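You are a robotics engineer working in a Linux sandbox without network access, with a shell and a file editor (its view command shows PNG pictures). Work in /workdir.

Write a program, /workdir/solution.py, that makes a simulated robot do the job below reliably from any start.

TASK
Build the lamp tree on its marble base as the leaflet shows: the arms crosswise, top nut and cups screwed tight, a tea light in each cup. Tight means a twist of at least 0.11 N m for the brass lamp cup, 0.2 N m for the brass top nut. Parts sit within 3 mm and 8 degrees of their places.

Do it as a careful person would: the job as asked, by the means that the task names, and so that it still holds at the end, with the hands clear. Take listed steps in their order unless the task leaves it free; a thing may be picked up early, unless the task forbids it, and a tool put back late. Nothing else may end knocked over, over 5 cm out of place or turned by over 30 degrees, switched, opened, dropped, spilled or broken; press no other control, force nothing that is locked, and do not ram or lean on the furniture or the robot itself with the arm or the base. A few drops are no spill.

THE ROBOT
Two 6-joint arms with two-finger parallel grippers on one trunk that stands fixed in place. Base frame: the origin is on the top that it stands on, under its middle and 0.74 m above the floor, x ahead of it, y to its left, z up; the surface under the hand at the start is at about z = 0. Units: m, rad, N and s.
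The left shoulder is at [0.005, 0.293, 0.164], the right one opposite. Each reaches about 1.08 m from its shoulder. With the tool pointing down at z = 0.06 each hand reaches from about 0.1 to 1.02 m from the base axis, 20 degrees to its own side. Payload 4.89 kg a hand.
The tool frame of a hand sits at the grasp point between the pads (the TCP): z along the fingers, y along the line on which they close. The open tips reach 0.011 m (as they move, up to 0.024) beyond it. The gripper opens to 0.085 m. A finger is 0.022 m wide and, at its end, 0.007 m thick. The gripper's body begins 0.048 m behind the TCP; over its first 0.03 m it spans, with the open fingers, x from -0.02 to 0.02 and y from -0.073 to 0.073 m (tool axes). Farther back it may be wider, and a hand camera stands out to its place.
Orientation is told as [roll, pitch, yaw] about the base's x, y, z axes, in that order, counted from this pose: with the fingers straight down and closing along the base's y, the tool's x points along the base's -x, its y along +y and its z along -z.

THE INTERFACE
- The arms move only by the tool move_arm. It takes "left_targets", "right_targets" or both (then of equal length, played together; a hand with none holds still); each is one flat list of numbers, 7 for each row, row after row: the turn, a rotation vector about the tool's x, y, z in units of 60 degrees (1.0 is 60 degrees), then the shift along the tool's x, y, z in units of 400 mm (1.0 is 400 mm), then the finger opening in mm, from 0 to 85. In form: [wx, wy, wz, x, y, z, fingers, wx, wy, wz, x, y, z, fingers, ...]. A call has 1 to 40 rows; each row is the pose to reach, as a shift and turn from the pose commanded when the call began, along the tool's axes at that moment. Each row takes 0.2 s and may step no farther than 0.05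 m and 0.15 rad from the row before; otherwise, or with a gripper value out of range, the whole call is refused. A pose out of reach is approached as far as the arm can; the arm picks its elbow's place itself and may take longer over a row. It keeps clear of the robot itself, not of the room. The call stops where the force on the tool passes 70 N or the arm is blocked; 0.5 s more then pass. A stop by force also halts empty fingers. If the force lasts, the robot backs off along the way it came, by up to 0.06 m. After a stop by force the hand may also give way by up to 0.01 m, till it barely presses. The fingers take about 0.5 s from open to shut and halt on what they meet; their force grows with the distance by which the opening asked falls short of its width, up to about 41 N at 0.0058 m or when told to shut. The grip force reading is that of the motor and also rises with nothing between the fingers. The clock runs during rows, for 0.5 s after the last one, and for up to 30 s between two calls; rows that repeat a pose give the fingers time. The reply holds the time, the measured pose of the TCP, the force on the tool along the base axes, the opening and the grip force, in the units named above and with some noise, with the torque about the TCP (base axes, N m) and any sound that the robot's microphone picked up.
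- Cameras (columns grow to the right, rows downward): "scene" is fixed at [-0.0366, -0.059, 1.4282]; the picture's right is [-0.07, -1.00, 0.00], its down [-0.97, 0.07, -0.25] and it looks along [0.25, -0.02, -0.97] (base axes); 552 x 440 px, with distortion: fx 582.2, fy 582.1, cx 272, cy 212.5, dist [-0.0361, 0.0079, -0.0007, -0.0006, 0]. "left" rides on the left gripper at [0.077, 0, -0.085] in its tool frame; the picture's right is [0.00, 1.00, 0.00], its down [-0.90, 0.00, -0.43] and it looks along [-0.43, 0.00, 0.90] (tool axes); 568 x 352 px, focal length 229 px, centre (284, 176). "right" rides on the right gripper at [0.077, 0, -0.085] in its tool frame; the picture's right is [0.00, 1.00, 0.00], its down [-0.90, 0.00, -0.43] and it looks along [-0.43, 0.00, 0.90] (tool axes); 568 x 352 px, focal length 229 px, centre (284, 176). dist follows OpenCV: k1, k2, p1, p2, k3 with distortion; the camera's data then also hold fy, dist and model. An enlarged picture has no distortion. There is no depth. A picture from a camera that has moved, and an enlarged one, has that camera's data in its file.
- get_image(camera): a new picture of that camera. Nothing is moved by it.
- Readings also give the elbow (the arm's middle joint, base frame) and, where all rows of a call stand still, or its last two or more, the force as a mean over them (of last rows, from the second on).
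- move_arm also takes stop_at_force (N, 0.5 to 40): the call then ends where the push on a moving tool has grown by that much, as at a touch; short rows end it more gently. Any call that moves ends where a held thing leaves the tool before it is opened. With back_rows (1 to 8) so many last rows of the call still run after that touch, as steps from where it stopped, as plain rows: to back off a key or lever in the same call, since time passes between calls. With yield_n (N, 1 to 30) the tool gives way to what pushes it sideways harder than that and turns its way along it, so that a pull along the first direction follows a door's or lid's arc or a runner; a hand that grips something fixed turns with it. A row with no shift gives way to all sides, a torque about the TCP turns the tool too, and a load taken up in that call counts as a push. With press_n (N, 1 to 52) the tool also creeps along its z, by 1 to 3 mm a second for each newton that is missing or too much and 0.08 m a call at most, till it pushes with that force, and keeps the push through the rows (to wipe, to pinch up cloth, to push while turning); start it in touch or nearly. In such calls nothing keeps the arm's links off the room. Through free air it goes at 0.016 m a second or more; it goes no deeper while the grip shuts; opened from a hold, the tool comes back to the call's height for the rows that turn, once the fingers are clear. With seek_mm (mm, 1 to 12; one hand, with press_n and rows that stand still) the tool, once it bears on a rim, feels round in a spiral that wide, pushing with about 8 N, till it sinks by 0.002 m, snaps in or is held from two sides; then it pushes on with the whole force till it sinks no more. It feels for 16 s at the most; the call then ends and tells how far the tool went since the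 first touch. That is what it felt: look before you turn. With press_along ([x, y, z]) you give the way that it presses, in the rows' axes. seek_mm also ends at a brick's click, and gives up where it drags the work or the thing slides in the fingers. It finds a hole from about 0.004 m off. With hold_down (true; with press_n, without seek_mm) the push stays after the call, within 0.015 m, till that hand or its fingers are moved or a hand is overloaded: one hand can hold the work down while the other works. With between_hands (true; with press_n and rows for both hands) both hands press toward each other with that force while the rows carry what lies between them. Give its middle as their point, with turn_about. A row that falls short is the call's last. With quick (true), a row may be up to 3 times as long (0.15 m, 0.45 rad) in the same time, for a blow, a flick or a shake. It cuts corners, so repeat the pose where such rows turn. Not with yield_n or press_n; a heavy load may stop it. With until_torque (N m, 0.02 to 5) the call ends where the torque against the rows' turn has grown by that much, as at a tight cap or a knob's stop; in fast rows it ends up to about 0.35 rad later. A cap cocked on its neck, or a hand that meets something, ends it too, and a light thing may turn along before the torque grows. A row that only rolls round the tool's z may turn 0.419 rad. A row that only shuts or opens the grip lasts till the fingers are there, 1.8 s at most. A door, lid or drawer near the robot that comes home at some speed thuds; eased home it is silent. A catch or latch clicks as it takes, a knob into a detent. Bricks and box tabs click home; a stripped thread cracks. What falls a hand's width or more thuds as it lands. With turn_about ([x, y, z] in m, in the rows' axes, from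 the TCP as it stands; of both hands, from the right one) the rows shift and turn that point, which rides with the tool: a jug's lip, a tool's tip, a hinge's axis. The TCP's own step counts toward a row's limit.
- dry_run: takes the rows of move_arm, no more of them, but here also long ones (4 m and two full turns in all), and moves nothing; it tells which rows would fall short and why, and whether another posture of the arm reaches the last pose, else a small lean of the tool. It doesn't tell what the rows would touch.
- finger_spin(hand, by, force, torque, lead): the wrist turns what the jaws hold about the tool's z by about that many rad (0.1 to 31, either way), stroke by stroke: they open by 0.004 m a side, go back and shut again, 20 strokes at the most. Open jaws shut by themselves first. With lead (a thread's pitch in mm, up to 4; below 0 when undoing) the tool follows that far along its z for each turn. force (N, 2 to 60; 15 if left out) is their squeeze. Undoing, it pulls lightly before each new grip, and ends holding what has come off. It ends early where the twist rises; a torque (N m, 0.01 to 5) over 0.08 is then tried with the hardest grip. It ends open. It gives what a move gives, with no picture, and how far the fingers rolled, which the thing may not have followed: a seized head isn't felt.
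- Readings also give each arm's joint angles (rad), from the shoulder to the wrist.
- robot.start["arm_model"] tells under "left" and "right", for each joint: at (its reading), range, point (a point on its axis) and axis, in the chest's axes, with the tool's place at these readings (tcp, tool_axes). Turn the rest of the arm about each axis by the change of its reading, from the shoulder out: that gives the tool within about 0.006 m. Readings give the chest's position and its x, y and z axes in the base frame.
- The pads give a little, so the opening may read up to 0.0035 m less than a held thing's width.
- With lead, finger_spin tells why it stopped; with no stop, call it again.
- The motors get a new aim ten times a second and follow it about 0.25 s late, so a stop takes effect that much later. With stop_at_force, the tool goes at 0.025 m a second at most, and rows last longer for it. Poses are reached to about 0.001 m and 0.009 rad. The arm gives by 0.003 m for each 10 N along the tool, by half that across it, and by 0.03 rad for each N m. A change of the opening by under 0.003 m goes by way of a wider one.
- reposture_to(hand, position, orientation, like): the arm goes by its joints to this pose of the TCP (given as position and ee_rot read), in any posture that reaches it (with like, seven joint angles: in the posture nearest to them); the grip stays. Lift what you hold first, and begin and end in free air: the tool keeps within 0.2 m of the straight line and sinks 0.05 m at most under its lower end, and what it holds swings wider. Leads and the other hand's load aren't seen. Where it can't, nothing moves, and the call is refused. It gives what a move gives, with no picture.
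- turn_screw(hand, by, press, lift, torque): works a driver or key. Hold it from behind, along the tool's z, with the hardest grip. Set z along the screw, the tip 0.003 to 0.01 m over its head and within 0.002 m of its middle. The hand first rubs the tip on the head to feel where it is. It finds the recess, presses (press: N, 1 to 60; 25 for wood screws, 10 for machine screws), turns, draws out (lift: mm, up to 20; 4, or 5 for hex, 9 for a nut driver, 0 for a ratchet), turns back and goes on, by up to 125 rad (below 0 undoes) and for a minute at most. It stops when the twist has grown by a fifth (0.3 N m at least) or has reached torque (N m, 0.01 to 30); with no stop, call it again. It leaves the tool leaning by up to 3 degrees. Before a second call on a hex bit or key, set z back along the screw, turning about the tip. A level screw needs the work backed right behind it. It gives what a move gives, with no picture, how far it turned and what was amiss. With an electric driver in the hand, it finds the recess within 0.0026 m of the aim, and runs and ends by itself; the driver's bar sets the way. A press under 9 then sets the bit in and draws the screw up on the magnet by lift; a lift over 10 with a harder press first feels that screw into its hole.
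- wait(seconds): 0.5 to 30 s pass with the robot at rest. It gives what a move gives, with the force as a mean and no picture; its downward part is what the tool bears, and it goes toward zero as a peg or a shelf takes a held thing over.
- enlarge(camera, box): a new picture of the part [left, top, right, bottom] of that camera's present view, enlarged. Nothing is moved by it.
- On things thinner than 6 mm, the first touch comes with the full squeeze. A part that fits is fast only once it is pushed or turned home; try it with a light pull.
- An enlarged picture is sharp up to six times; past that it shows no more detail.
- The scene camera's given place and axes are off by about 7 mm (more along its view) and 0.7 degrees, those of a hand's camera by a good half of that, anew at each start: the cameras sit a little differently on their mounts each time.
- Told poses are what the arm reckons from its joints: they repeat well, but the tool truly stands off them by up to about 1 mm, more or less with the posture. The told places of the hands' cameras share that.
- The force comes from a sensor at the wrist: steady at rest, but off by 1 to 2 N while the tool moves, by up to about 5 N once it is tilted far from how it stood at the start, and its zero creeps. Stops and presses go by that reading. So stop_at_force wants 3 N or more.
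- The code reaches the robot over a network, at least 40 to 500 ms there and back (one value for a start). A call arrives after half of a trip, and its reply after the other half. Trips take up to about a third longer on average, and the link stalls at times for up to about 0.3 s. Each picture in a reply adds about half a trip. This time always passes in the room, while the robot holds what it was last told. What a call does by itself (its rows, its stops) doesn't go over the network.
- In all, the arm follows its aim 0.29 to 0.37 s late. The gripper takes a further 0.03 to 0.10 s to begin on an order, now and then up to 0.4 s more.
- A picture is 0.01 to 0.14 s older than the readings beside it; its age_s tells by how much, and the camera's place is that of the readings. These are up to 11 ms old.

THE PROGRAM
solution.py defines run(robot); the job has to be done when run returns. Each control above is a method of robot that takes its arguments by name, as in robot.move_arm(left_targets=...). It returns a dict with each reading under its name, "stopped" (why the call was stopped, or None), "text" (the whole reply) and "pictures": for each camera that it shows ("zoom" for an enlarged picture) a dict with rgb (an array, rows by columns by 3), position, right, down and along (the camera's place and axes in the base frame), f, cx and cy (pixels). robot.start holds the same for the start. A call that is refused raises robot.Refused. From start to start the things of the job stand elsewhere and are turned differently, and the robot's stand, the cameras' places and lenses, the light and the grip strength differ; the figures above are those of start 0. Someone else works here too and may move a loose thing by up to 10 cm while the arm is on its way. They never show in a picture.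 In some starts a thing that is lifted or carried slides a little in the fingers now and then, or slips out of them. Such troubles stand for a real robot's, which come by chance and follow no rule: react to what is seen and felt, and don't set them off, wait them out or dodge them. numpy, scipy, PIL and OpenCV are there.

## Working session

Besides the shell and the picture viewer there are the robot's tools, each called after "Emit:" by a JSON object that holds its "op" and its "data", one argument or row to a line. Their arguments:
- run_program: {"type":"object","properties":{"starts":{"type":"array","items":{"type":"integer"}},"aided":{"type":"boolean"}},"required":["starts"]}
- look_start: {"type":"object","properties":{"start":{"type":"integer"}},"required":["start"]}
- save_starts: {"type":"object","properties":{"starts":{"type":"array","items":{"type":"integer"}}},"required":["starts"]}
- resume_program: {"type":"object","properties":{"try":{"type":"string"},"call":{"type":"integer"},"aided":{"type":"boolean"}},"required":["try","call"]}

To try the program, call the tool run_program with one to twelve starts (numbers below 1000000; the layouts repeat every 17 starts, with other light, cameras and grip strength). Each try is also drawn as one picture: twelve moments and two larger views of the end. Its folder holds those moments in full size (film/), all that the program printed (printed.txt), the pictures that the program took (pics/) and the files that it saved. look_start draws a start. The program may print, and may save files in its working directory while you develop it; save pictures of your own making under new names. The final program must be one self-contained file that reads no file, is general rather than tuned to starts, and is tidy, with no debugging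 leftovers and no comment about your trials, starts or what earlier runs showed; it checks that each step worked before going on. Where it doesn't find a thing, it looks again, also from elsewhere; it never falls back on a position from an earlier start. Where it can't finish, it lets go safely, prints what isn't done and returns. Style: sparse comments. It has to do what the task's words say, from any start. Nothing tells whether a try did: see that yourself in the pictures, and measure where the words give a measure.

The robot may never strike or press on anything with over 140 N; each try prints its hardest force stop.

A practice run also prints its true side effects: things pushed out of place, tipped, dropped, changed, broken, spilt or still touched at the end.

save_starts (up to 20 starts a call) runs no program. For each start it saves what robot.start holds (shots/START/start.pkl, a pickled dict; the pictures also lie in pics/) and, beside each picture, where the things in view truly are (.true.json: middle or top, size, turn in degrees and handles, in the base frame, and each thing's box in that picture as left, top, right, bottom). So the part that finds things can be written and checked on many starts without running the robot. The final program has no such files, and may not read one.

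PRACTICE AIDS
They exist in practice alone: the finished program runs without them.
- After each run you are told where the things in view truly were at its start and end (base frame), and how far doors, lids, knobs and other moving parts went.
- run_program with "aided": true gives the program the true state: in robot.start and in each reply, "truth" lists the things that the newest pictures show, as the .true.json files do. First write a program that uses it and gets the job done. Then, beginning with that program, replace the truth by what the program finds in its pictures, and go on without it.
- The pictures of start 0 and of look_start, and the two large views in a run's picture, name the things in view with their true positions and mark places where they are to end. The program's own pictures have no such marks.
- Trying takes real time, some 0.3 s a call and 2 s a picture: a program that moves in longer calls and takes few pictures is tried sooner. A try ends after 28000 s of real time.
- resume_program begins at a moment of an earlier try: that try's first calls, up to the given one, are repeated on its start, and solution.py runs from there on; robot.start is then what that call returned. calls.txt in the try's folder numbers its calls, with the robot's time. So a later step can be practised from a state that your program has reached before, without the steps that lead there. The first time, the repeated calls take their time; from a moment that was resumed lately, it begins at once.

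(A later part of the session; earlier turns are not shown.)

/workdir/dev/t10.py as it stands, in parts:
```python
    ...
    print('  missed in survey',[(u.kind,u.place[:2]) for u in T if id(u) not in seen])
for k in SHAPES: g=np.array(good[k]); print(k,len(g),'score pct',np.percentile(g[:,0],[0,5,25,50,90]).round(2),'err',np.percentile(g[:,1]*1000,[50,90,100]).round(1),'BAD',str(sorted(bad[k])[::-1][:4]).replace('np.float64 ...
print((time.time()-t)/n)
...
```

```bash
cd /workdir; for s in 34 43; do echo == $s; awk '/fasten left|fasten right/{f=1} f' runs/028_start$s/trace.txt | grep -vE "  mv |T marble" | uniq -f 3 | sed 's/  */ /g; s/np.float64//g' | cut -c1-520 | head -48; done
```

```text
== 34
[ 414.6 c300 p65] fasten right top nut@[0.2399 0.0408 0.157 ]
[ 443.6 c312 p65] stroke 4.71 went 4.72 grip 7.8 F [-1.5 -3.1 0.6] T 0.02 False
[ 443.6 c314 p67] T brass top nut [0.24, 0.041, 0.186] 0 174.0
[ 459.9 c321 p67] stroke 4.71 went 4.71 grip 7.8 F [-0.8 0.7 0.4] T 0.01 False
[ 459.9 c323 p69] T brass top nut [0.24, 0.041, 0.185] 0 -96.0
[ 476.3 c330 p69] stroke 4.71 went 4.71 grip 8.2 F [-0.4 -3.1 0.8] T 0.03 False
[ 476.3 c332 p71] T brass top nut [0.24, 0.041, 0.184] 0 -5.0
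[ 492.9 c339 p71] stroke 4.71 went 4.71 grip 8.0 F [-3.4 0.1 0.4] T 0.03 False
[ 492.9 c341 p73] T brass top nut [0.24, 0.041, 0.183] 0 85.0
[ 507.2 c346 p73] stroke 4.71 went 4.72 grip 7.6 F [-4.5 -2.5 0.9] T 0.01 False
[ 507.2 c348 p75] T brass top nut [0.24, 0.041, 0.182] 0 176.0
[ 523.9 c355 p75] stroke 4.71 went 4.71 grip 8.2 F [-1. 1.2 0.4] T 0.01 False
[ 523.9 c357 p77] T brass top nut [0.24, 0.041, 0.181] 0 -94.0
[ 540.8 c364 p77] stroke 4.71 went 4.71 grip 7.8 F [-3.7 -2.9 1.3] T 0.04 False
[ 540.8 c366 p79] T brass top nut [0.24, 0.041, 0.18] 0 -3.0
[ 563.3 c376 p79] stroke 4.71 went 4.71 grip 7.7 F [0.5 0.6 0.8] T 0.08 False
[ 563.3 c378 p81] T brass top nut [0.24, 0.041, 0.18] 0 -142.0
[ 584.5 c385 p81] stroke 4.71 went 4.70 grip 7.3 F [-0.8 0.4 0.2] T 0.1 False
[ 584.5 c387 p83] T brass top nut [0.24, 0.041, 0.18] 0 -145.0
[ 584.5 c387 p83] T brass top nut [0.24, 0.041, 0.18] 0 -146.0
[ 601.6 c392 p83] stroke 4.71 went 4.71 grip 7.9 F [-3.4 0.9 0.2] T 0.04 False
[ 601.6 c394 p85] T brass top nut [0.24, 0.041, 0.18] 0 -147.0
[ 678.8 c469 p85] tighten top nut False grip 20.5 F [3.1 0.5 0. ] [0.2, 0.21, 0.18, 0.16, 0.11, 0.05, 0.16, 0.23, 0.17, 0.13, 0.08, 0.11, 0.22, 0.22, 0.17, 0.12, 0.06, 0.08, 0.19, 0.19, 0.16, 0.13, 0.06, 0.16, 0.23, 0.18, 0.15, 0.11, 0.04, 0.15, 0.23, 0.18, 0.14, 0.11, 0.1, 0.22, 0.21, 0.16, 0.1, 0.03, 0.07, 0.18, 0.21, 0.14, 0.12, 0.04, 0.17, 0.24, 0.18, 0.16, 0.1, 0.03, 0.15, 0.23, 0.16, 0.13, 0.09, 0.11, 0.23, 0.19, 0.14, 0.13, 0.06, 0.09, 0.22, 0.16, 0.12]
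[ 752.0 c540 p85] tighten top nut False grip 20.7 F [-1.2 0.9 0.4] [0.08, 0.09, 0.21, 0.17, 0.16, 0.11, 0.04, 0.05, 0.22, 0.17, 0.14, 0.1, 0.01, 0.16, 0.2, 0.16, 0.12, 0.09, 0.04, 0.13, 0.23, 0.14, 0.12, 0.04, 0.11, 0.22, 0.18, 0.14, 0.1, 0.03, 0.09, 0.22, 0.17, 0.12, 0.08, 0.02, 0.19, 0.23, 0.15, 0.09, 0.04, 0.02, 0.16, 0.17, 0.15, 0.09, -0.01, 0.15, 0.21, 0.16, 0.12, 0.08, 0.04, 0.12, 0.21, 0.15, 0.12, 0.08, 0.09, 0.2, 0.18, 0.14, 0.1, 0.05, 0.07, 0.21, 0.17]
[ 829.3 c615 p85] tighten top nut False grip 21.3 F [0.5 0.8 0.4] [0.14, 0.09, 0.08, 0.19, 0.22, 0.15, 0.12, 0.08, 0.07, 0.2, 0.18, 0.14, 0.1, 0.02, 0.18, 0.21, 0.19, 0.12, 0.1, 0.04, 0.14, 0.24, 0.17, 0.1, 0.09, 0.08, 0.24, 0.18, 0.14, 0.09, 0.03, 0.11, 0.23, 0.18, 0.11, 0.04, 0.06, 0.2, 0.22, 0.16, 0.12, 0.07, 0.07, 0.2, 0.2, 0.16, 0.13, 0.03, 0.15, 0.19, 0.17, 0.14, 0.1, 0.03, 0.12, 0.24, 0.14, 0.11, 0.08, 0.11, 0.23, 0.19, 0.15, 0.11, 0.05, 0.08, 0.25]
[ 857.2 c640 p85] tighten top nut True grip 20.6 F [0. 0.6 0.2] [0.17, 0.15, 0.11, 0.14, 0.24, 0.2, 0.18, 0.14, 0.08, 0.13, 0.27, 0.18, 0.15, 0.11, 0.07, 0.24, 0.24]
[ 860.9 c642 p85] seated right top nut@[0.2399 0.0408 0.157 ]
[ 862.0 c644 p86] fit top nutx1 pics[86] sup 0.96 at [0.2397 0.0409 0.1569] moved [-0.2 0. -3.8] err [-0.3 -0.1 -0.1] tilt 0/0.0 0.2s
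[ 862.0 c644 p86] -> seated top nut@[0.2397 0.0409 0.1569]
[ 862.0 c644 p86] -> fasten None
[ 862.0 c644 p86] -> install top nut@[0.2404 0.0405 0.157 ]
[ 862.0 c644 p86] Traceback (most recent call last):
 File "solution.py", line 2200, in run
 try: _run(Spy(robot))
 File "solution.py", line 2064, in run
 builder.build()
 File "solution.py", line 2048, in build
 cups = [self.install(on_stud(arm, side)) for arm, side in product(arms, (-1, 1))]
 ~~~~~~~~~~~~^^^^^^^^^^^^^^^^^^^^
 File "solution.py", line 2218, in ins
 if seat.kind=='cup': raise Abort()
 ^^^^^^^^^^^^^
[ 862.0 c644 p86] cpu 31.4748138
== 43
[ 452.7 c303 p68] fasten left top nut@[ 0.22 -0.0193 0.157 ]
[ 477.9 c311 p68] stroke 4.71 went 4.71 grip 7.3 F [-1.1 3.1 1.4] T 0.03 False
[ 477.9 c313 p70] T brass top nut [0.22, -0.019, 0.186] 0 40.0
[ 495.5 c320 p70] stroke 4.71 went 4.72 grip 7.7 F [-0.9 -1. 0.2] T 0.01 False
[ 495.5 c322 p72] T brass top nut [0.22, -0.019, 0.185] 0 132.0
[ 514.8 c331 p72] stroke 4.71 went 4.71 grip 7.9 F [-0.6 -1.5 1.4] T 0.0 False
[ 514.8 c333 p74] T brass top nut [0.22, -0.019, 0.184] 0 -137.0
[ 535.5 c343 p74] stroke 4.71 went 4.72 grip 7.2 F [-0.7 3.1 1. ] T 0.03 False
[ 535.5 c345 p76] T brass top nut [0.22, -0.019, 0.183] 0 -47.0
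[ 550.4 c350 p76] stroke 4.71 went 4.71 grip 7.1 F [-1.2 2.3 1.6] T 0.03 False
[ 550.4 c352 p78] T brass top nut [0.22, -0.019, 0.182] 0 43.0
[ 567.6 c359 p78] stroke 4.71 went 4.72 grip 7.8 F [-0.2 -0.1 0.9] T 0.01 False
[ 567.6 c361 p80] T brass top nut [0.22, -0.019, 0.181] 0 132.0
[ 567.6 c361 p80] T brass top nut [0.22, -0.019, 0.181] 0 133.0
[ 584.8 c368 p80] stroke 4.71 went 4.71 grip 8.2 F [-0.5 0.2 0.6] T -0.01 False
[ 584.8 c370 p82] T brass top nut [0.22, -0.019, 0.18] 0 -137.0
[ 601.9 c379 p82] stroke 4.71 went 2.58 grip 8.1 F [-0.9 -0.4 1.1] T -0.04 True
[ 601.9 c381 p84] T brass top nut [0.22, -0.019, 0.18] 0 77.0
[ 678.8 c454 p84] tighten top nut False grip 20.2 F [-0.5 -0.6 1.1] [0.07, 0.05, 0.09, 0.12, 0.16, 0.17, 0.17, 0.15, 0.11, 0.08, 0.17, 0.19, 0.12, 0.14, 0.11, 0.04, 0.13, 0.19, 0.17, 0.13, 0.09, 0.1, 0.21, 0.18, 0.16, 0.13, 0.05, 0.1, 0.25, 0.17, 0.13, 0.09, 0.04, 0.17, 0.22, 0.18, 0.09, 0.11, 0.06, 0.17, 0.19, 0.17, 0.13, 0.08, 0.13, 0.21, 0.19, 0.17, 0.11, 0.03, 0.1, 0.24, 0.13, 0.13, 0.1, 0.05, 0.18, 0.2, 0.18, 0.14, 0.12, 0.05, 0.17, 0.19, 0.16, 0.12, 0.05]
[ 754.3 c525 p84] tighten top nut False grip 19.7 F [-1.1 -0.6 0.5] [0.18, 0.23, 0.13, 0.11, 0.06, 0.05, 0.16, 0.16, 0.09, 0.1, 0.02, 0.13, 0.18, 0.16, 0.14, 0.08, 0.02, 0.13, 0.18, 0.13, 0.12, 0.07, 0.07, 0.17, 0.19, 0.12, 0.1, 0.05, 0.09, 0.2, 0.16, 0.14, 0.09, 0.04, 0.16, 0.19, 0.15, 0.12, 0.09, 0.02, 0.15, 0.17, 0.15, 0.06, 0.03, 0.1, 0.19, 0.17, 0.12, 0.1, 0.04, 0.1, 0.22, 0.14, 0.12, 0.07, 0.02, 0.17, 0.18, 0.15, 0.11, 0.08, 0.03, 0.17, 0.16, 0.15, 0.1]
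[ 834.4 c600 p84] tighten top nut False grip 19.5 F [0.2 0.3 1.1] [0.03, 0.18, 0.19, 0.12, 0.11, 0.07, 0.06, 0.18, 0.17, 0.15, 0.09, 0.02, 0.14, 0.22, 0.16, 0.08, 0.09, 0.02, 0.11, 0.21, 0.16, 0.12, 0.09, 0.07, 0.21, 0.18, 0.15, 0.11, 0.04, 0.1, 0.22, 0.17, 0.12, 0.05, 0.02, 0.18, 0.2, 0.17, 0.1, -0.01, 0.03, 0.18, 0.16, 0.15, 0.1, 0.02, 0.16, 0.21, 0.17, 0.13, 0.09, 0.03, 0.14, 0.22, 0.17, 0.12, 0.08, 0.1, 0.21, 0.19, 0.13, 0.12, 0.04, 0.1, 0.22, 0.16, 0.14]
[ 900.1 c661 p84] Traceback (most recent call last):
 File "solution.py", line 2200, in run
 try: _run(Spy(robot))
 File "solution.py", line 2064, in run
 builder.build()
 File "solution.py", line 2046, in build
 self.install(on_post(kind, scene.tree[0], scene.quarter))
 File "solution.py", line 2219, in ins
 return _in(s,seat)
 File "solution.py", line 2145, in g
 P(name,*[show(x) for x in a]); r=f(s,*a,**k)
 ~^^^^^^^^^^
 File "solution.py", line 2023, in install
 self.persist(step)
 File "solution.py", line 2191, in ps
 return _ps(s,st,tries)
 File "solution.py", line 2008, in persist
 return step(mishaps)
 File "solution.py", line 2186, in st
 try: return step(m)
 File "solution.py", line 2021, in step
 self.fasten(hand, seat)
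 File "solution.py", line 2145, in g
 P(name,*[show(x) for x in a]); r=f(s,*a,**k)
 ~^^^^^^^^^^
 File "solution.py", line 1972, in fasten
 if self.tighten(hand, seat, first + approach.swing, felt):
```

```bash
cd /workdir && ls && wc -l src/* && cat src/m_build.py
```

```text
dev
montage.py
pics
runs
shots
solution.py
src
start0
    64 src/a_head.py
    96 src/b_body.py
   181 src/c_parts.py
   130 src/d_plan.py
   255 src/e_sight.py
   119 src/f_find.py
   184 src/g_rig.py
    73 src/h_table.py
   143 src/i_scene.py
   139 src/j_hold.py
   160 src/k_move.py
   192 src/l_handle.py
   322 src/m_build.py
    14 src/z_run.py
  2072 total


# ---------------------------------------------------------------- the job

SNUG = 0.12  # N m


class Builder(Handler):
    def __init__(self, robot):
        super().__init__(robot)
        self.done = []

    def around(self, seat, tree=None):
        """What the hand has to keep clear of at a seat: all but the part and the one it rests on."""
        beneath = seat.place - 0.004 * UP
        return [part for part in (tree or self.scene.tree) + self.scene.loose
                if part is not seat.part and (part.kind == "base" or gap_to_prisms(beneath, np.array(part.prisms())) > 0)]

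    def seat_approach(self, hand, seat, tree=None):
        """The best yaw for fitting a part; for a thread also how far the hand can swing round it."""
        rooms = self.room_above(hand, FITTING_HOLD[seat.kind], seat.place, seat.yaws, RELEASE_PLAY, self.around(seat, tree), seat.clear)
        for steps in (18, 15, 12, 10, 8, 6, 4, 2) if seat.kind in THREAD else (0,):
            swing = 2 * steps * (ALL_YAWS[1] - ALL_YAWS[0])
            approach = self.best_yaw(hand, seat.yaws, ndimage.minimum_filter1d(rooms, 2 * steps + 1, mode="wrap"), swing)
            if approach.room > 0.007:
                break
        return approach

    def fitters(self, seat):
        """The hands that get at the seat, with their approaches."""
        self.find_tree()
        approaches = {hand: self.seat_approach(hand, seat) for hand in self.hands}
        approaches = {hand: approach for hand, approach in approaches.items() if approach.room > TIGHT}
        if not approaches:
            raise Trouble(f"no hand can reach the place of the {seat.kind}")
        return approaches

    def fetch(self, seat):
        """Picks up a part for the seat with a hand that can fit it there; returns that hand."""
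        scene, hold = self.scene, FITTING_HOLD[seat.kind]

        def best_choice(rise):
            choices = []
            for (hand, at_seat), part in product(fitters.items(), scene.lying(seat.kind)):
                room = self.pick_approach(hand, part, hold, [rise]).room
                merit = room + at_seat.room + 0.001 * at_seat.swing - 0.003 * np.linalg.norm(hand.pose[:3] - part.place)
                if room > TIGHT:
                    choices.append((merit, hand, part))
            return max(choices, key=lambda choice: choice[0])[1:] if choices else None

        for _ in range(8):
            if not self.search(lambda: scene.lying(seat.kind), scene.last_seen.get(seat.kind)):
                raise Trouble(f"no {seat.kind} was found")
            fitters = self.fitters(seat)
            choice = best_choice(CRUISE)
            if choice is None and self.bring_nearer(scene.lying(seat.kind), list(fitters)):
                continue
            choice = choice or best_choice(HOVER)
            if choice is None:
                raise Trouble(f"no hand can get at the {seat.kind}")
            if self.pick(*choice, hold):
                return choice[0]
        raise Trouble(f"the {seat.kind} could not be picked up")

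    def top_view(self, hand, yaw, tilt):
        """A pose over the tree from which the camera sees the marble slab."""
        base = self.scene.tree[0]
        offsets = sorted(product((0, 0.05, -0.05, 0.1, -0.1, 0.15, -0.15), repeat=2), key=np.linalg.norm)
        outline = [[x, y, SLAB_TOP] for x, y in product(np.linspace(-SLAB_HALF, SLAB_HALF, 5), repeat=2) if max(abs(x), abs(y)) > 0.05]
        for lean, swing in product((tilt, -0.3), (0, 0.5, -0.5, 1, -1, 1.7, -1.7, 2.5, -2.5)):
            poses = np.array([[*base.place[:2] + offset, CRUISE + 0.01, yaw + swing, lean] for offset in offsets])
            pose = self.viewpoint(hand, poses, base.at(outline), self.scene.tree[1:])
            if pose is not None:
                return pose
        raise Trouble("the marble base can't be seen")

    def side_views(self, hand, seat, yaw):
        """Up to two poses beside the one for fitting, from which the camera sees the guide's top past the load."""
        offsets = sorted(product((0.02, 0.04, 0, -0.02, -0.04, 0.06), (0.04, 0.025, 0.055, 0.07, 0), (0.03, 0.06, 0.1)),
                         key=lambda offset: abs(offset[1] - 0.04) + offset[2] + 0.4 * abs(offset[0] - 0.02))
        points = seat.ring(0.024 if seat.guide.kind == "cup" else 0.012)
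        covers, views = [part for part in self.scene.tree if part is not seat.guide], []
        for swing, side in product((0, 0.4, -0.4, 0.9, -0.9), (MIRROR, 1)):
            places = seat.entry + (side * np.array(offsets)) @ about_z(yaw + swing).T
            poses = np.array([FITTING_HOLD[seat.kind].pose(place, yaw + swing) for place in places])
            pose = self.viewpoint(hand, poses, points, covers)
            if pose is not None and all(np.linalg.norm(hand.view(pose).eye - hand.view(view).eye) > 0.035 for view in views):
                views.append(pose)
            if len(views) == 2:
                break
        return views

    def come_over_tree(self, hand, seat):
        """Sees from above where the tree stands now; returns the approach, or None if this hand can't get to the seat."""
        scene = self.scene
        for _ in range(5):
            approach, expected = self.fitters(seat).get(hand), seat.place
            if approach is None:
                return None
            self.travel(hand, self.top_view(hand, approach.yaw, FITTING_HOLD[seat.kind].tilt))
            picture = scene.look(hand)
            if not scene.tree_lost and np.linalg.norm(seat.place - expected) < 0.005:
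                fit_tree(scene.tree, picture, 0.007)
                return approach
        raise Trouble("the tree can't be made out")

    def aim(self, hand, seat):
        """Measures the seat's guide from two sides; returns the approach, or None if this hand can't get there."""
        scene, guide = self.scene, seat.guide
        for _ in range(3):
            approach, zooms = self.come_over_tree(hand, seat), []
            if approach is None:
                return None
            for pose in self.side_views(hand, seat, approach.yaw):
                self.travel(hand, pose)
                zooms.append(hand.picture(seat.ring(0.034)))
            if not zooms:
                return None
            level, covers = guide.place[2], [part for part in scene.tree if part is not guide]
            doubt = [0.004, 0.004, 0.001 * (len(zooms) > 1), 0, 0, 0.03 if guide.kind in BAR_REACH else 0.003]
            support = fit([guide], zooms, doubt, covers, pivot=seat.entry)
            guide.place[2] = level
            if support > 0.45:
                return approach._replace(yaw=nearest_angle(seat.yaws, approach.yaw))
            scene.tree_lost = True
        raise Trouble(f"the place of the {seat.kind} was not found")

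    def put(self, hand, seat):
        """Brings the load onto its seat and lets go of it; returns False if it has to be taken anew for that."""
        approach, load = self.aim(hand, seat), hand.load
        if approach is None:
            return False
        self.travel(hand, load.hold.pose(seat.entry + 0.028 * UP, approach.yaw))
        if not self.inspect(hand):
            return False
        place, frame = load.tool_for(seat.entry + 0.004 * UP, approach.yaw)
        way = place - np.outer(np.linspace(0, seat.depth + 0.004, 8), UP)
        space = self.space(hand, hand_balls(WIDTH[seat.kind] + RELEASE_PLAY), self.around(seat))
        if space.slack_at(way, np.tile(frame, (len(way), 1, 1))).min() < 0:
            return False
        seat.tried, depth = True, seat.depth - seat.standing_out
        hand.descend(place, frame)
        if self.lower(hand, seat.height + seat.standing_out, depth) > min(0.005, 0.6 * depth):
            raise Trouble(f"the {seat.kind} jammed on its way down")
        if seat.kind in THREAD:
            hand.twist(approach.swing / 2, seat.place, THREAD[seat.kind].pitch, until_torque=SNUG)
        self.let_go(hand, seat.kind, seat.clear)
        return True

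    def seated(self, hand, seat):
        """The part as the camera shows it on its seat, or None."""
        part = seat.stand_in()
        part.place[2] += seat.standing_out / 2
        zoom = hand.picture(part.surroundings(0.012))
        play = 0.004 if seat.part else 0.002
        doubt = [play, play, 0.004 + seat.standing_out / 2, 0, 0, 0.05 * (seat.kind in BAR_REACH)]
        support = fit([part], [zoom], doubt, [other for other in self.scene.tree if other is not seat.part])
        return part if support > 0.5 and filling(zoom, part, zoom.hidden()) > 0.45 else None

    def look_at_seat(self, seat):
        """Looks from two heights whether the part is on its seat; returns a hand that then hovers there, and the part."""
        fitters = self.fitters(seat)
        hand = max(fitters, key=lambda hand: fitters[hand].swing - np.linalg.norm(hand.pose[:3] - seat.place))
        hand.grip(WIDTH[seat.kind] + RELEASE_PLAY)
        approach = self.come_over_tree(hand, seat)
        if approach is None:
            raise Trouble(f"the place of the {seat.kind} is out of reach")
        pose = FITTING_HOLD[seat.kind].pose(seat.place + seat.clear * UP, approach.yaw)
        for view in (self.raised(hand, pose, pose[2] + 0.04), pose):
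            self.travel(hand, view)
            part = self.seated(hand, seat)
            if part:
                break
        return hand, part

    def mount(self, seat, anew):
        """Gets a part onto its seat; returns the hand, which then hovers over it. With anew, a held part is first set down."""
        for hand in self.hands:
            seat.tried &= not hand.load
            if hand.load and (anew or hand.load.hold is not FITTING_HOLD[seat.kind]):
                self.set_down(hand, self.hands)
        hand, part = next((hand for hand in self.hands if hand.load), None), None
        if hand is None and seat.tried:
            hand, part = self.look_at_seat(seat)
            seat.tried = part is not None
        for _ in range(4):
            if part:
                break
            if hand is None or not hand.load:
                self.rescue()
                hand = self.fetch(seat)
            if not self.put(hand, seat):
                self.set_down(hand, list(self.fitters(seat)))
            elif (part := self.seated(hand, seat)) is None:
                break
        if part is None:
            raise Trouble(f"the {seat.kind} is not in its place")
        part.place[2] = seat.height
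        seat.part = part
        self.scene.tree.append(part)
        return hand

    @staticmethod
    def tighten(hand, seat, end, felt):
        """Turns on in small steps with the hardest grip, adding each twist to felt; returns whether the part is tight.

        Fingers that slip round it before the twist is ample are turned on for a while, which works it tighter.
        """
        thread, unloaded = THREAD[seat.kind], hand.torque()
        hand.grip(0.0)
        while hand.rolled + thread.step < end:
            if hand.twist(thread.step, seat.place):
                raise Trouble(f"the hand was stopped at the {seat.kind}")
            felt.append(hand.read("ft_torque")[2] - unloaded)
            if felt[-1] > thread.ample and hand.torque() - unloaded > thread.ample:
                return True
            angle = len(felt) * thread.step
            if angle > 2 and np.percentile(felt, 92) > np.interp(angle, [2, 7], [1.6, 1.1]) * thread.needed:
                return True
            if angle > 0.6 and max(felt) < SNUG - 0.03:
                felt.clear()
                break
        return False

    def fasten(self, hand, seat):
        """Turns the part down its thread, stroke by stroke, until it is tight."""
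        thread, hold, width = THREAD[seat.kind], FITTING_HOLD[seat.kind], WIDTH[seat.kind]
        approach = self.seat_approach(hand, seat)
        yaw = approach.yaw + approach.swing / 2
        self.travel(hand, hold.pose(seat.place + seat.clear * UP, yaw))
        hand.descend(*hold.tool(seat.place, yaw))
        first, left = hand.rolled, 2 * np.pi * thread.length / thread.pitch
        snug, felt = False, []
        while left > -25:
            if snug or felt:
                if self.tighten(hand, seat, first + approach.swing, felt):
                    break
                snug = False
            else:
                hand.grip(width - 0.0035)
                if not hand.grips(seat.kind) or hand.read("grasp_force") < 5:
                    raise Trouble(f"the {seat.kind} is not between the fingers")
                snug = hand.twist(approach.swing, seat.place, thread.pitch, until_torque=SNUG) or left < 0
            left -= max(hand.rolled - first, 0.2)
            hand.grip(width + RELEASE_PLAY)
            hand.roll(first - hand.rolled)
            hand.align(*hold.tool(seat.place, yaw))
        else:
            raise Trouble(f"the {seat.kind} turns without getting tight")
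        self.let_go(hand, seat.kind, seat.clear)
        part = self.seated(hand, seat)
        if part is None or part.place[2] > seat.height + 0.003:
            raise Trouble(f"the {seat.kind} is tight but not down on its seat")

    def get_clear(self):
        """After a mishap: lifts the hands straight out of where they are."""
        self.scene.upset = True
        for hand in sorted(self.hands, key=lambda hand: hand.pose[2]):
            if hand.load and not hand.grips(hand.load.kind):
                self.scene.last_seen[hand.load.kind] = hand.load.part(hand.tool).place * [1, 1, 0]
                hand.load = None
            if not hand.load and hand.asked < min(hand.width + 0.002, WIDE_OPEN):
                hand.grip(min(hand.width + RELEASE_PLAY, WIDE_OPEN))
            self.lift_out(hand)

    def persist(self, step, tries=7):
        """Does a step, going at it again after each mishap; the step is told how many there were."""
        for mishaps in range(tries):
            try:
                if mishaps:
                    self.get_clear()
                return step(mishaps)
            except Trouble as trouble:
                if mishaps == tries - 1:
                    raise
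                print(f"{trouble}; trying again")

    def install(self, seat):
        def step(mishaps):
            if seat.part and not (found := self.look_at_seat(seat))[1]:
                self.scene.tree.remove(seat.part)
                seat.part, seat.tried = None, False
            hand = found[0] if seat.part else self.mount(seat, anew=mishaps % 2 == 0)
            if seat.kind in THREAD:
                self.fasten(hand, seat)

        self.persist(step)
        self.done.append(seat.kind)
        return seat.part

    def best_quarter(self):
        """Which way the long arm should point so that the hands get at both arms and all four studs."""
        merits = []
        for quarter in (0, 1):
            tree, approaches = list(self.scene.tree), []
            for seat in planned_seats(tree[0], quarter)[1:9]:
                approaches.append([self.seat_approach(hand, seat, tree) for hand in self.hands])
                tree.append(seat.stand_in())
            rooms = [max(min(approach.room, 0.006) for approach in pair) for pair in approaches]
            swings = [max(approach.swing * (approach.room > TIGHT) for approach in pair) for pair in approaches[4:]]
            merits.append((min(rooms), min(swings), sum(swings)))
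        return int(merits[1] > merits[0])

    def build(self):
        scene = self.scene
        self.persist(lambda mishaps: self.survey(), tries=3)
        for kind in POST_LEVELS:
            if kind == "long arm":
                scene.quarter = self.best_quarter()
            self.install(on_post(kind, scene.tree[0], scene.quarter))
        arms = [part for part in scene.tree if part.kind in BAR_REACH]
        cups = [self.install(on_stud(arm, side)) for arm, side in product(arms, (-1, 1))]
        for cup in cups:
            self.install(in_cup(cup))

    def withdraw(self):
        """Sets down what is still held and takes both hands up to rest."""
        self.get_clear()
        for hand in sorted(self.hands, key=lambda hand: hand.load is None):
            if hand.load:
                self.set_down(hand)
            self.rest(hand)
```

```bash
cd /workdir && cat src/j_hold.py src/z_run.py && cat dev/mk.sh dev/dbg.py dev/r2.py dev/e12.py
```

```text
# ---------------------------------------------------------------- holds and seats

ALL_YAWS = np.arange(-np.pi, np.pi, np.pi / 24)


class Hold:
    """How the fingers take a part: they touch it at a height along it, at some depth behind their tips.

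    The hand's tilt and the part's lean are those at picking up; both are less by turning at setting down.
    """

    def __init__(self, kind, height, depth, tilt=0.0, along=0.0, aside=0.0, lean=0.0, turning=0.0):
        self.kind, self.tilt, self.lean = kind, tilt, lean
        self.touch = np.array([along, 0, height])
        self.foot = tool_frame(0.0, tilt) @ [aside, 0, fingertip(WIDTH[kind]) - depth] - tipped(0.0, lean) @ self.touch
        self.level = -Part(kind, np.zeros(3), tipped(0.0, lean)).lowest
        self.turned = Hold(kind, height, depth, tilt - turning, along, aside, lean - turning) if turning else self

    def poses(self, place, yaws):
        """The hand's poses for the part with its foot at that place."""
        return np.c_[place - about_z(yaws) @ self.foot, yaws, np.full(len(yaws), self.tilt)]

    def pose(self, place, yaw):
        return self.poses(place, [yaw])[0]

    def tool(self, place, yaw):
        return self.pose(place, yaw)[:3], tool_frame(yaw, self.tilt)

    def yaws(self, part):
        """The hand's yaws that fit the way the part lies."""
        if self.kind in BAR_REACH:
            return heading(part.frame) + np.array([0, np.pi])
        if abs(np.sin(self.lean)) < 0.2:
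            return ALL_YAWS
        return np.arctan2(part.frame[1:2, 2], part.frame[0, 2]) + np.pi * (self.lean > 0)


# The beads and the long arm are held so that the post passes beside the hand.
FITTING_HOLD = {hold.kind: hold for hold in (
    Hold("red bead", 0.02, 0.0085, tilt=-0.95), Hold("green bead", 0.0275, 0.0135, tilt=-0.69),
    Hold("long arm", 0.009, 0.005, tilt=0.15, along=-0.044), Hold("short arm", 0.008, 0.0057),
    Hold("top nut", 0.008, 0.005), Hold("cup", 0.017, 0.009), Hold("tea light", 0.0145, 0.004))}
# Where each round part is widest: the middle of that band and half its height.
BAND = {"red bead": (0.02, 0.003), "green bead": (0.0275, 0.003), "top nut": (0.007, 0.006), "cup": (0.017, 0.005),
        "tea light": (0.009, 0.008)}
FINGER_HALF, GREATEST_TURN = 0.011, 1.8


def toppled_hold(kind, tilt, lean, turning):
    """The hold that gets most of a toppled part's band between the pads and keeps the fingertips off the table."""
    height, half = BAND[kind]
    aside, depth = np.array(list(product(np.arange(-0.008, 0.0081, 0.001), np.arange(-0.002, 0.0121, 0.001)))).T
    band = np.outer(np.linspace(-half, half, 9), tool_frame(0.0, tilt - lean)[2])
    merit = np.clip(np.minimum(FINGER_HALF - abs(aside + band[:, :1]), depth - band[:, 2:]), 0, 0.005).mean(0)
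    for less, clearance in ((0, 0.002), (turning, 0.0)):
        touch = Part.resting(kind, np.zeros(3), tipped(0.0, lean - less)).at([0, 0, height])[2]
        x, _, z = tool_frame(0.0, tilt - less)[2]
        merit -= 2 * np.maximum(clearance - (touch - aside * x - FINGER_HALF * abs(x) + depth * z), 0)
    best = np.argmax(merit)
    return Hold(kind, height, depth[best], tilt, 0.0, aside[best], lean, turning)


def righting_holds(kind, lean):
    """Holds that bring a toppled part upright, or as near to that as the hand can turn."""
    turning = min(abs(lean), GREATEST_TURN)
    for high, sign in product((0.47, 0.4), (np.sign(lean), -np.sign(lean))):
        high = min(high * turning, 0.78)
        yield toppled_hold(kind, high if sign > 0 else high - turning, sign * abs(lean), sign * turning)


def shifting_holds(part):
    """Holds that serve to stand a part up or to bring it to a better place, the best first."""
    kind, tilts = part.kind, (0, -0.3, 0.3, -0.6, 0.6, -0.9, 0.9)
    if not part.upright:
        yield from righting_holds(kind, part.lean)
        yield from (toppled_hold(kind, tilt, sign * part.lean, 0.0) for tilt, sign in product(tilts, (1, -1)))
        return
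    height = {"red bead": 0.02, "green bead": 0.0275, "cup": 0.017, "tea light": 0.012}.get(kind, 0.011)
    for tilt, along in product(tilts, (0, -0.045, 0.045) if kind in BAR_REACH else (0,)):
        depth = min(0.012, (height - 0.003 - 0.007 * abs(np.sin(tilt))) / np.cos(tilt))
        yield Hold(kind, height, depth, tilt, along, 0.004 * np.sign(tilt))


Thread = namedtuple("Thread", "pitch length needed ample step")
THREAD = {"top nut": Thread(0.00125, 0.0075, 0.2, 0.33, 0.07), "cup": Thread(0.001, 0.0035, 0.11, 0.24, 0.0175)}
POST_LEVELS = {"red bead": 0.032, "long arm": 0.072, "green bead": 0.087, "short arm": 0.142, "top nut": 0.157}


class Seat:
    """Where a part belongs: on which guide (the post, a stud or a cup), and how deep below that guide's top."""

    def __init__(self, kind, guide, height, depth, along=0.0, yaws=None):
        self.kind, self.guide, self.height, self.depth, self.along, self.turns = kind, guide, height, depth, along, yaws
        self.standing_out = THREAD[kind].length if kind in THREAD else 0.0
        self.clear = max(depth, HEIGHT[kind]) + 0.03
        self.part, self.tried = None, False

    @property
    def place(self):
        return np.r_[self.guide.at([self.along, 0, 0])[:2], self.height]

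    @property
    def entry(self):
        return self.place + self.depth * UP

    @property
    def yaws(self):
        return ALL_YAWS if self.turns is None else heading(self.guide.frame) + np.array(self.turns)

    def ring(self, radius):
        """Points round the guide's top."""
        rim = about_z(np.arange(8) * np.pi / 4) @ [radius, 0, 0]
        return np.vstack([self.entry + rim + 0.001 * UP, self.entry + rim - 0.007 * UP])

    def stand_in(self):
        return Part(self.kind, self.place, about_z(self.yaws[0]))


def on_post(kind, base, quarter):
    """quarter tells along which of the slab's edges the long arm runs."""
    turns = np.pi / 2 * (quarter + (kind == "short arm")) + np.array([0, np.pi]) if kind in BAR_REACH else None
    return Seat(kind, base, POST_LEVELS[kind], TIP_TOP - POST_LEVELS[kind], yaws=turns)


def on_stud(arm, side):
    return Seat("cup", arm, arm.place[2] + BAR_TOP, HEIGHT[arm.kind] - BAR_TOP, side * (BAR_REACH[arm.kind] - STUD_INSET))


def in_cup(cup):
    return Seat("tea light", cup, cup.place[2] + CUP_FLOOR, HEIGHT["cup"] - CUP_FLOOR)


def planned_seats(base, quarter):
    """All seats in the leaflet's order, with stand-ins for their guides."""
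    posts = [on_post(kind, base, quarter) for kind in POST_LEVELS]
    studs = [on_stud(seat.stand_in(), side) for seat in posts if seat.kind in BAR_REACH for side in (-1, 1)]
    return posts + studs + [in_cup(seat.stand_in()) for seat in studs]


def run(robot):
    builder = Builder(robot)
    try:
        builder.build()
        print("The lamp tree is finished.")
    except Trouble as trouble:
        lacking = [f"{count - builder.done.count(kind)} x {kind}" for kind, count in COUNT.items() if builder.done.count(kind) < count]
        print(f"Giving up: {trouble}. Not done: {', '.join(lacking)}.")
    try:
        builder.persist(lambda mishaps: builder.withdraw(), tries=3)
    except Trouble as trouble:
        print(f"The hands are not clear: {trouble}.")
#!/bin/bash
cat /workdir/src/[a-z]_*.py "$@" > /workdir/solution.py


# ======== dev only
import pickle,time,traceback
np.set_printoptions(precision=4,suppress=True,linewidth=200)
NAMES={'marble lamp base':'base','long lamp arm':'long arm','short lamp arm':'short arm','brass top nut':'top nut','brass lamp cup':'cup'}
class D: truth=[]; log=[]; rig=None; calls=0; pics=0; verbose=False; scene=None; npic=0; keep=True; quiet=False
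_TR=open('trace.txt','w')
def P(*a): print(f"[{D.rig.reading['clock'] if D.rig else 0:6.1f} c{D.calls} p{D.npic}]",*a,file=_TR,flush=True)
def true_near(part):
    T=[t for t in D.truth if NAMES.get(t['name'],t['name'])==part.kind]
    if not T: return 'no truth'
    c=part.at([0,0,HEIGHT[part.kind]/2]); t=min(T,key=lambda t:np.linalg.norm(t['centre']-c))
    y=f" dyaw {np.degrees(wrap(heading(part.frame)-np.radians(t['yaw']),np.pi/2)):.1f}" if part.kind in('base','long arm','short arm') else ''
    return f"err {np.round((c-t['centre'])*1000,1)} tilt {t['tilt']}/{np.degrees(np.arccos(min(1,part.frame[2,2]))):.1f}{y}"
class Spy:
    def __init__(s,r): s._r=r; s.start=r.start; s.Refused=r.Refused
    def __getattr__(s,k):
        f=getattr(s._r,k)
        def g(**kw):
            r=f(**kw); D.calls+=1
            if r.get('pictures'):
                D.npic+=1
                if 'truth' in r: D.truth=r['truth']
            if k=='move_arm':
                h='left' if 'left_targets' in kw else 'right'
                ex=[l for l in r['text'].split('\n') if not l.startswith(('left','right','chest','clock','stops so')) and l.strip()]
                if D.verbose or r['stopped'] or any('sound' in l.lower() or 'hear' in l.lower() for l in ex):
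                    P('   mv',h,len(kw[h+'_targets'])//7,{a:b for a,b in kw.items() if 'targets' not in a},r[h+'_position'],r[h+'_ee_rot'],'F',r[h+'_ft_force'],'T',r[h+'_ft_torque'],'w',r[h+'_grip_width'],r[h+'_grasp_force'],'|',r['stopped'],'|',' / '.join(ex)[:200])
            elif k=='wait' and D.verbose:
                h=D.verbose
                P('   wt',r[h+'_position'],r[h+'_ee_rot'],'F',r[h+'_ft_force'],'T',r[h+'_ft_torque'],'w',r[h+'_grip_width'],r[h+'_grasp_force'])
            return r
        return g
_Rig_init=Rig.__init__
def _ri(s,robot): _Rig_init(s,robot); D.rig=s
Rig.__init__=_ri
_Pic_init=Picture.__init__
def _pi(s,data,camera,place,balls,held):
    _Pic_init(s,data,camera,place,balls,held); s.n=D.npic
    if D.keep: D.log.append(dict(n=D.npic,data={k:(cv2.imencode('.png',v)[1] if k=='rgb' else v) for k,v in data.items()},cam=dict(camera.__dict__),place=place,balls=balls,held=[(p.kind,p.place,p.frame) for p in held],truth=D.truth,
        tree=[(p.kind,p.place.copy(),p.frame.copy()) for p in (D.scene.tree if D.scene else [])],loose=[(p.kind,p.place.copy(),p.frame.copy()) for p in (D.scene.loose if D.scene else [])],fits=[]))
Picture.__init__=_pi
_Scene_init=Scene.__init__
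def _si(s,a): _Scene_init(s,a); D.scene=s
Scene.__init__=_si
_fit=fit
def fit(parts,pictures,doubt,covers=(),axes=np.eye(3),pivot=None,camera_doubt=(0,)*6):
    before=[(p.kind,p.place.copy(),p.frame.copy()) for p in parts]; t=time.process_time()
    r=_fit(parts,pictures,doubt,covers,axes,pivot,camera_doubt)
    if D.quiet: return r
    if D.keep: D.log[-1]['fits'].append(dict(before=before,after=[(p.kind,p.place.copy(),p.frame.copy()) for p in parts],pics=[p.n for p in pictures],doubt=doubt,covers=[(p.kind,p.place.copy(),p.frame.copy()) for p in covers],axes=axes,pivot=pivot,support=r))
    P(f"  fit {parts[0].kind}x{len(parts)} pics{[p.n for p in pictures]} sup {r:.2f} at {parts[0].place} moved {np.round((parts[0].place-before[0][1])*1000,1)}",true_near(parts[0]),f'{time.process_time()-t:.1f}s')
    return r
_match=match
def match(picture,part,reach,covers):
    q=D.quiet; D.quiet=True; g=(part.kind,part.place.copy(),part.frame.copy()); r=_match(picture,part,reach,covers); D.quiet=q
    if not q: P(f'    match {part.kind} pic {picture.n} {r:.2f} at {part.place}',true_near(part)); note(picture,g,reach,covers,part,r)
    return r
def note(picture,g,reach,covers,part,r):
    if D.keep: D.log[-1].setdefault('matches',[]).append(dict(before=g,reach=reach,covers=[(p.kind,p.place.copy(),p.frame.copy()) for p in covers],after=(part.kind,part.place.copy(),part.frame.copy()),merit=r))
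_maw=match_any_way
def match_any_way(picture,part,reach,covers):
    D.quiet=True; t=time.process_time(); g=(part.kind,part.place.copy(),part.frame.copy()); r=_maw(picture,part,reach,covers); D.quiet=False
    P(f'    any way {part.kind} pic {picture.n} {r:.2f} at {part.middle} lean {np.degrees(part.lean):.0f}',true_near(part),f'{time.process_time()-t:.1f}s'); note(picture,g,reach,covers,part,r); return r
_forget=Scene.forget
def _fg(s,part): P('  forget',part.kind,part.place,true_near(part)); _forget(s,part)
Scene.forget=_fg
def trace(cls,name,res=False):
    f=getattr(cls,name)
    def show(a): return a.name if isinstance(a,Hand) else f'{a.kind}@{a.place}' if isinstance(a,(Part,Seat)) else f'hold{a.tilt}' if isinstance(a,Hold) else [show(x) for x in a] if isinstance(a,(tuple,list)) else '' if callable(a) else np.round(a,3) if isinstance(a,float) else a
    def g(s,*a,**k):
        P(name,*[show(x) for x in a]); r=f(s,*a,**k)
        if res: P('  ->',name,show(r))
        return r
    setattr(cls,name,g)
def finish():
    pickle.dump(dict(log=D.log,table=(D.scene.table.felt,D.scene.table.covered,D.scene.table.prisms,D.scene.table.bounds)),open('log.pkl','wb'))
    P('cpu',time.process_time())
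for n in ('calibrate','search'): trace(Mover,n)
for n in ('pick','inspect','free_spot','set_down','bring_nearer','lower'): trace(Handler,n,True)
for n in ('install','aim','put','fasten','seated','look_at_seat','best_quarter'): trace(Builder,n,True)
def loud(cls,name,static=False):
    f=getattr(cls,name)
    def g(s,hand,*a,**k):
        old=D.verbose; D.verbose=hand.name
        try: return f(hand,*a,**k) if static else f(s,hand,*a,**k)
        finally: D.verbose=old
    setattr(cls,name,g)
loud(Handler,'lower')
_tg=Builder.tighten
def tg(hand,seat,end,felt):
    n=len(felt); keep=list(felt)
    class L(list):
        def clear(s): P('   cleared',np.round(s,2).tolist()); list.clear(s)
    l=L(felt); r=_tg(hand,seat,end,l); felt[:]=l
    P('  tighten',seat.kind,r,'grip',hand.read('grasp_force'),'F',hand.read('ft_force'),np.round(l[n:],2).tolist()); return r
Builder.tighten=staticmethod(tg)
_tw=Hand.twist
def tw(s,angle,axis,lead=0.0,step=0.14,**o):
    a=s.rolled; r=_tw(s,angle,axis,lead,step,**o)
    if lead: P(f'  stroke {angle:.2f} went {s.rolled-a:.2f}','grip',s.read('grasp_force'),'F',s.read('ft_force'),'T',s.read('ft_torque')[2],bool(r))
    return r
Hand.twist=tw
def dump_truth(tag):
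    r=D.rig.robot.get_image(camera='scene')
    for t in r.get('truth',[]):
        if t['name'] in NAMES or t['name'] in SHAPES: P('   T',tag,t['name'],t['centre'],'tilt',t.get('tilt'),'yaw',t.get('yaw'))
class Abort(Exception): pass
_ps=Builder.persist; D.troubles=0
def ps(s,step,tries=7):
    def st(m):
        if m: dump_truth('after')
        try: return step(m)
        except Trouble as t:
            P('TROUBLE',t,[f.name for f in traceback.extract_tb(t.__traceback__)][1:],[(h.name,h.pose,h.width) for h in s.hands]); D.troubles+=1
            if D.troubles>9: raise Abort()
            raise
    return _ps(s,st,tries)
Builder.persist=ps
_mv=Rig.move
def mv(s,a):
    if s.reading['clock']>3600: raise Abort()
    return _mv(s,a)
Rig.move=mv
_run=run
def run(robot):
    try: _run(Spy(robot))
    except Exception: P(traceback.format_exc()); print(traceback.format_exc()[-300:])
    print('clock',D.rig.reading['clock'])
    finish()
def mv(s,a):
    if s.reading['clock']>900: raise Abort()
    return _mv(s,a)
Rig.move=mv
_tw2=Hand.twist
def tw2(s,angle,axis,lead=0.0,step=0.14,**o):
    r=_tw2(s,angle,axis,lead,step,**o)
    if lead and D.scene.tree[-1].kind=='top nut':
        for t in D.rig.robot.get_image(camera='scene').get('truth',[])+D.rig.robot.get_image(camera=s.name).get('truth',[]):
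            if t['name'] in('brass top nut','marble lamp base'): P('      T',t['name'],t['centre'],t['tilt'],t['yaw'])
    return r
Hand.twist=tw2
_in=Builder.install
def ins(s,seat):
    if seat.kind=='cup': raise Abort()
    return _in(s,seat)
Builder.install=ins
```

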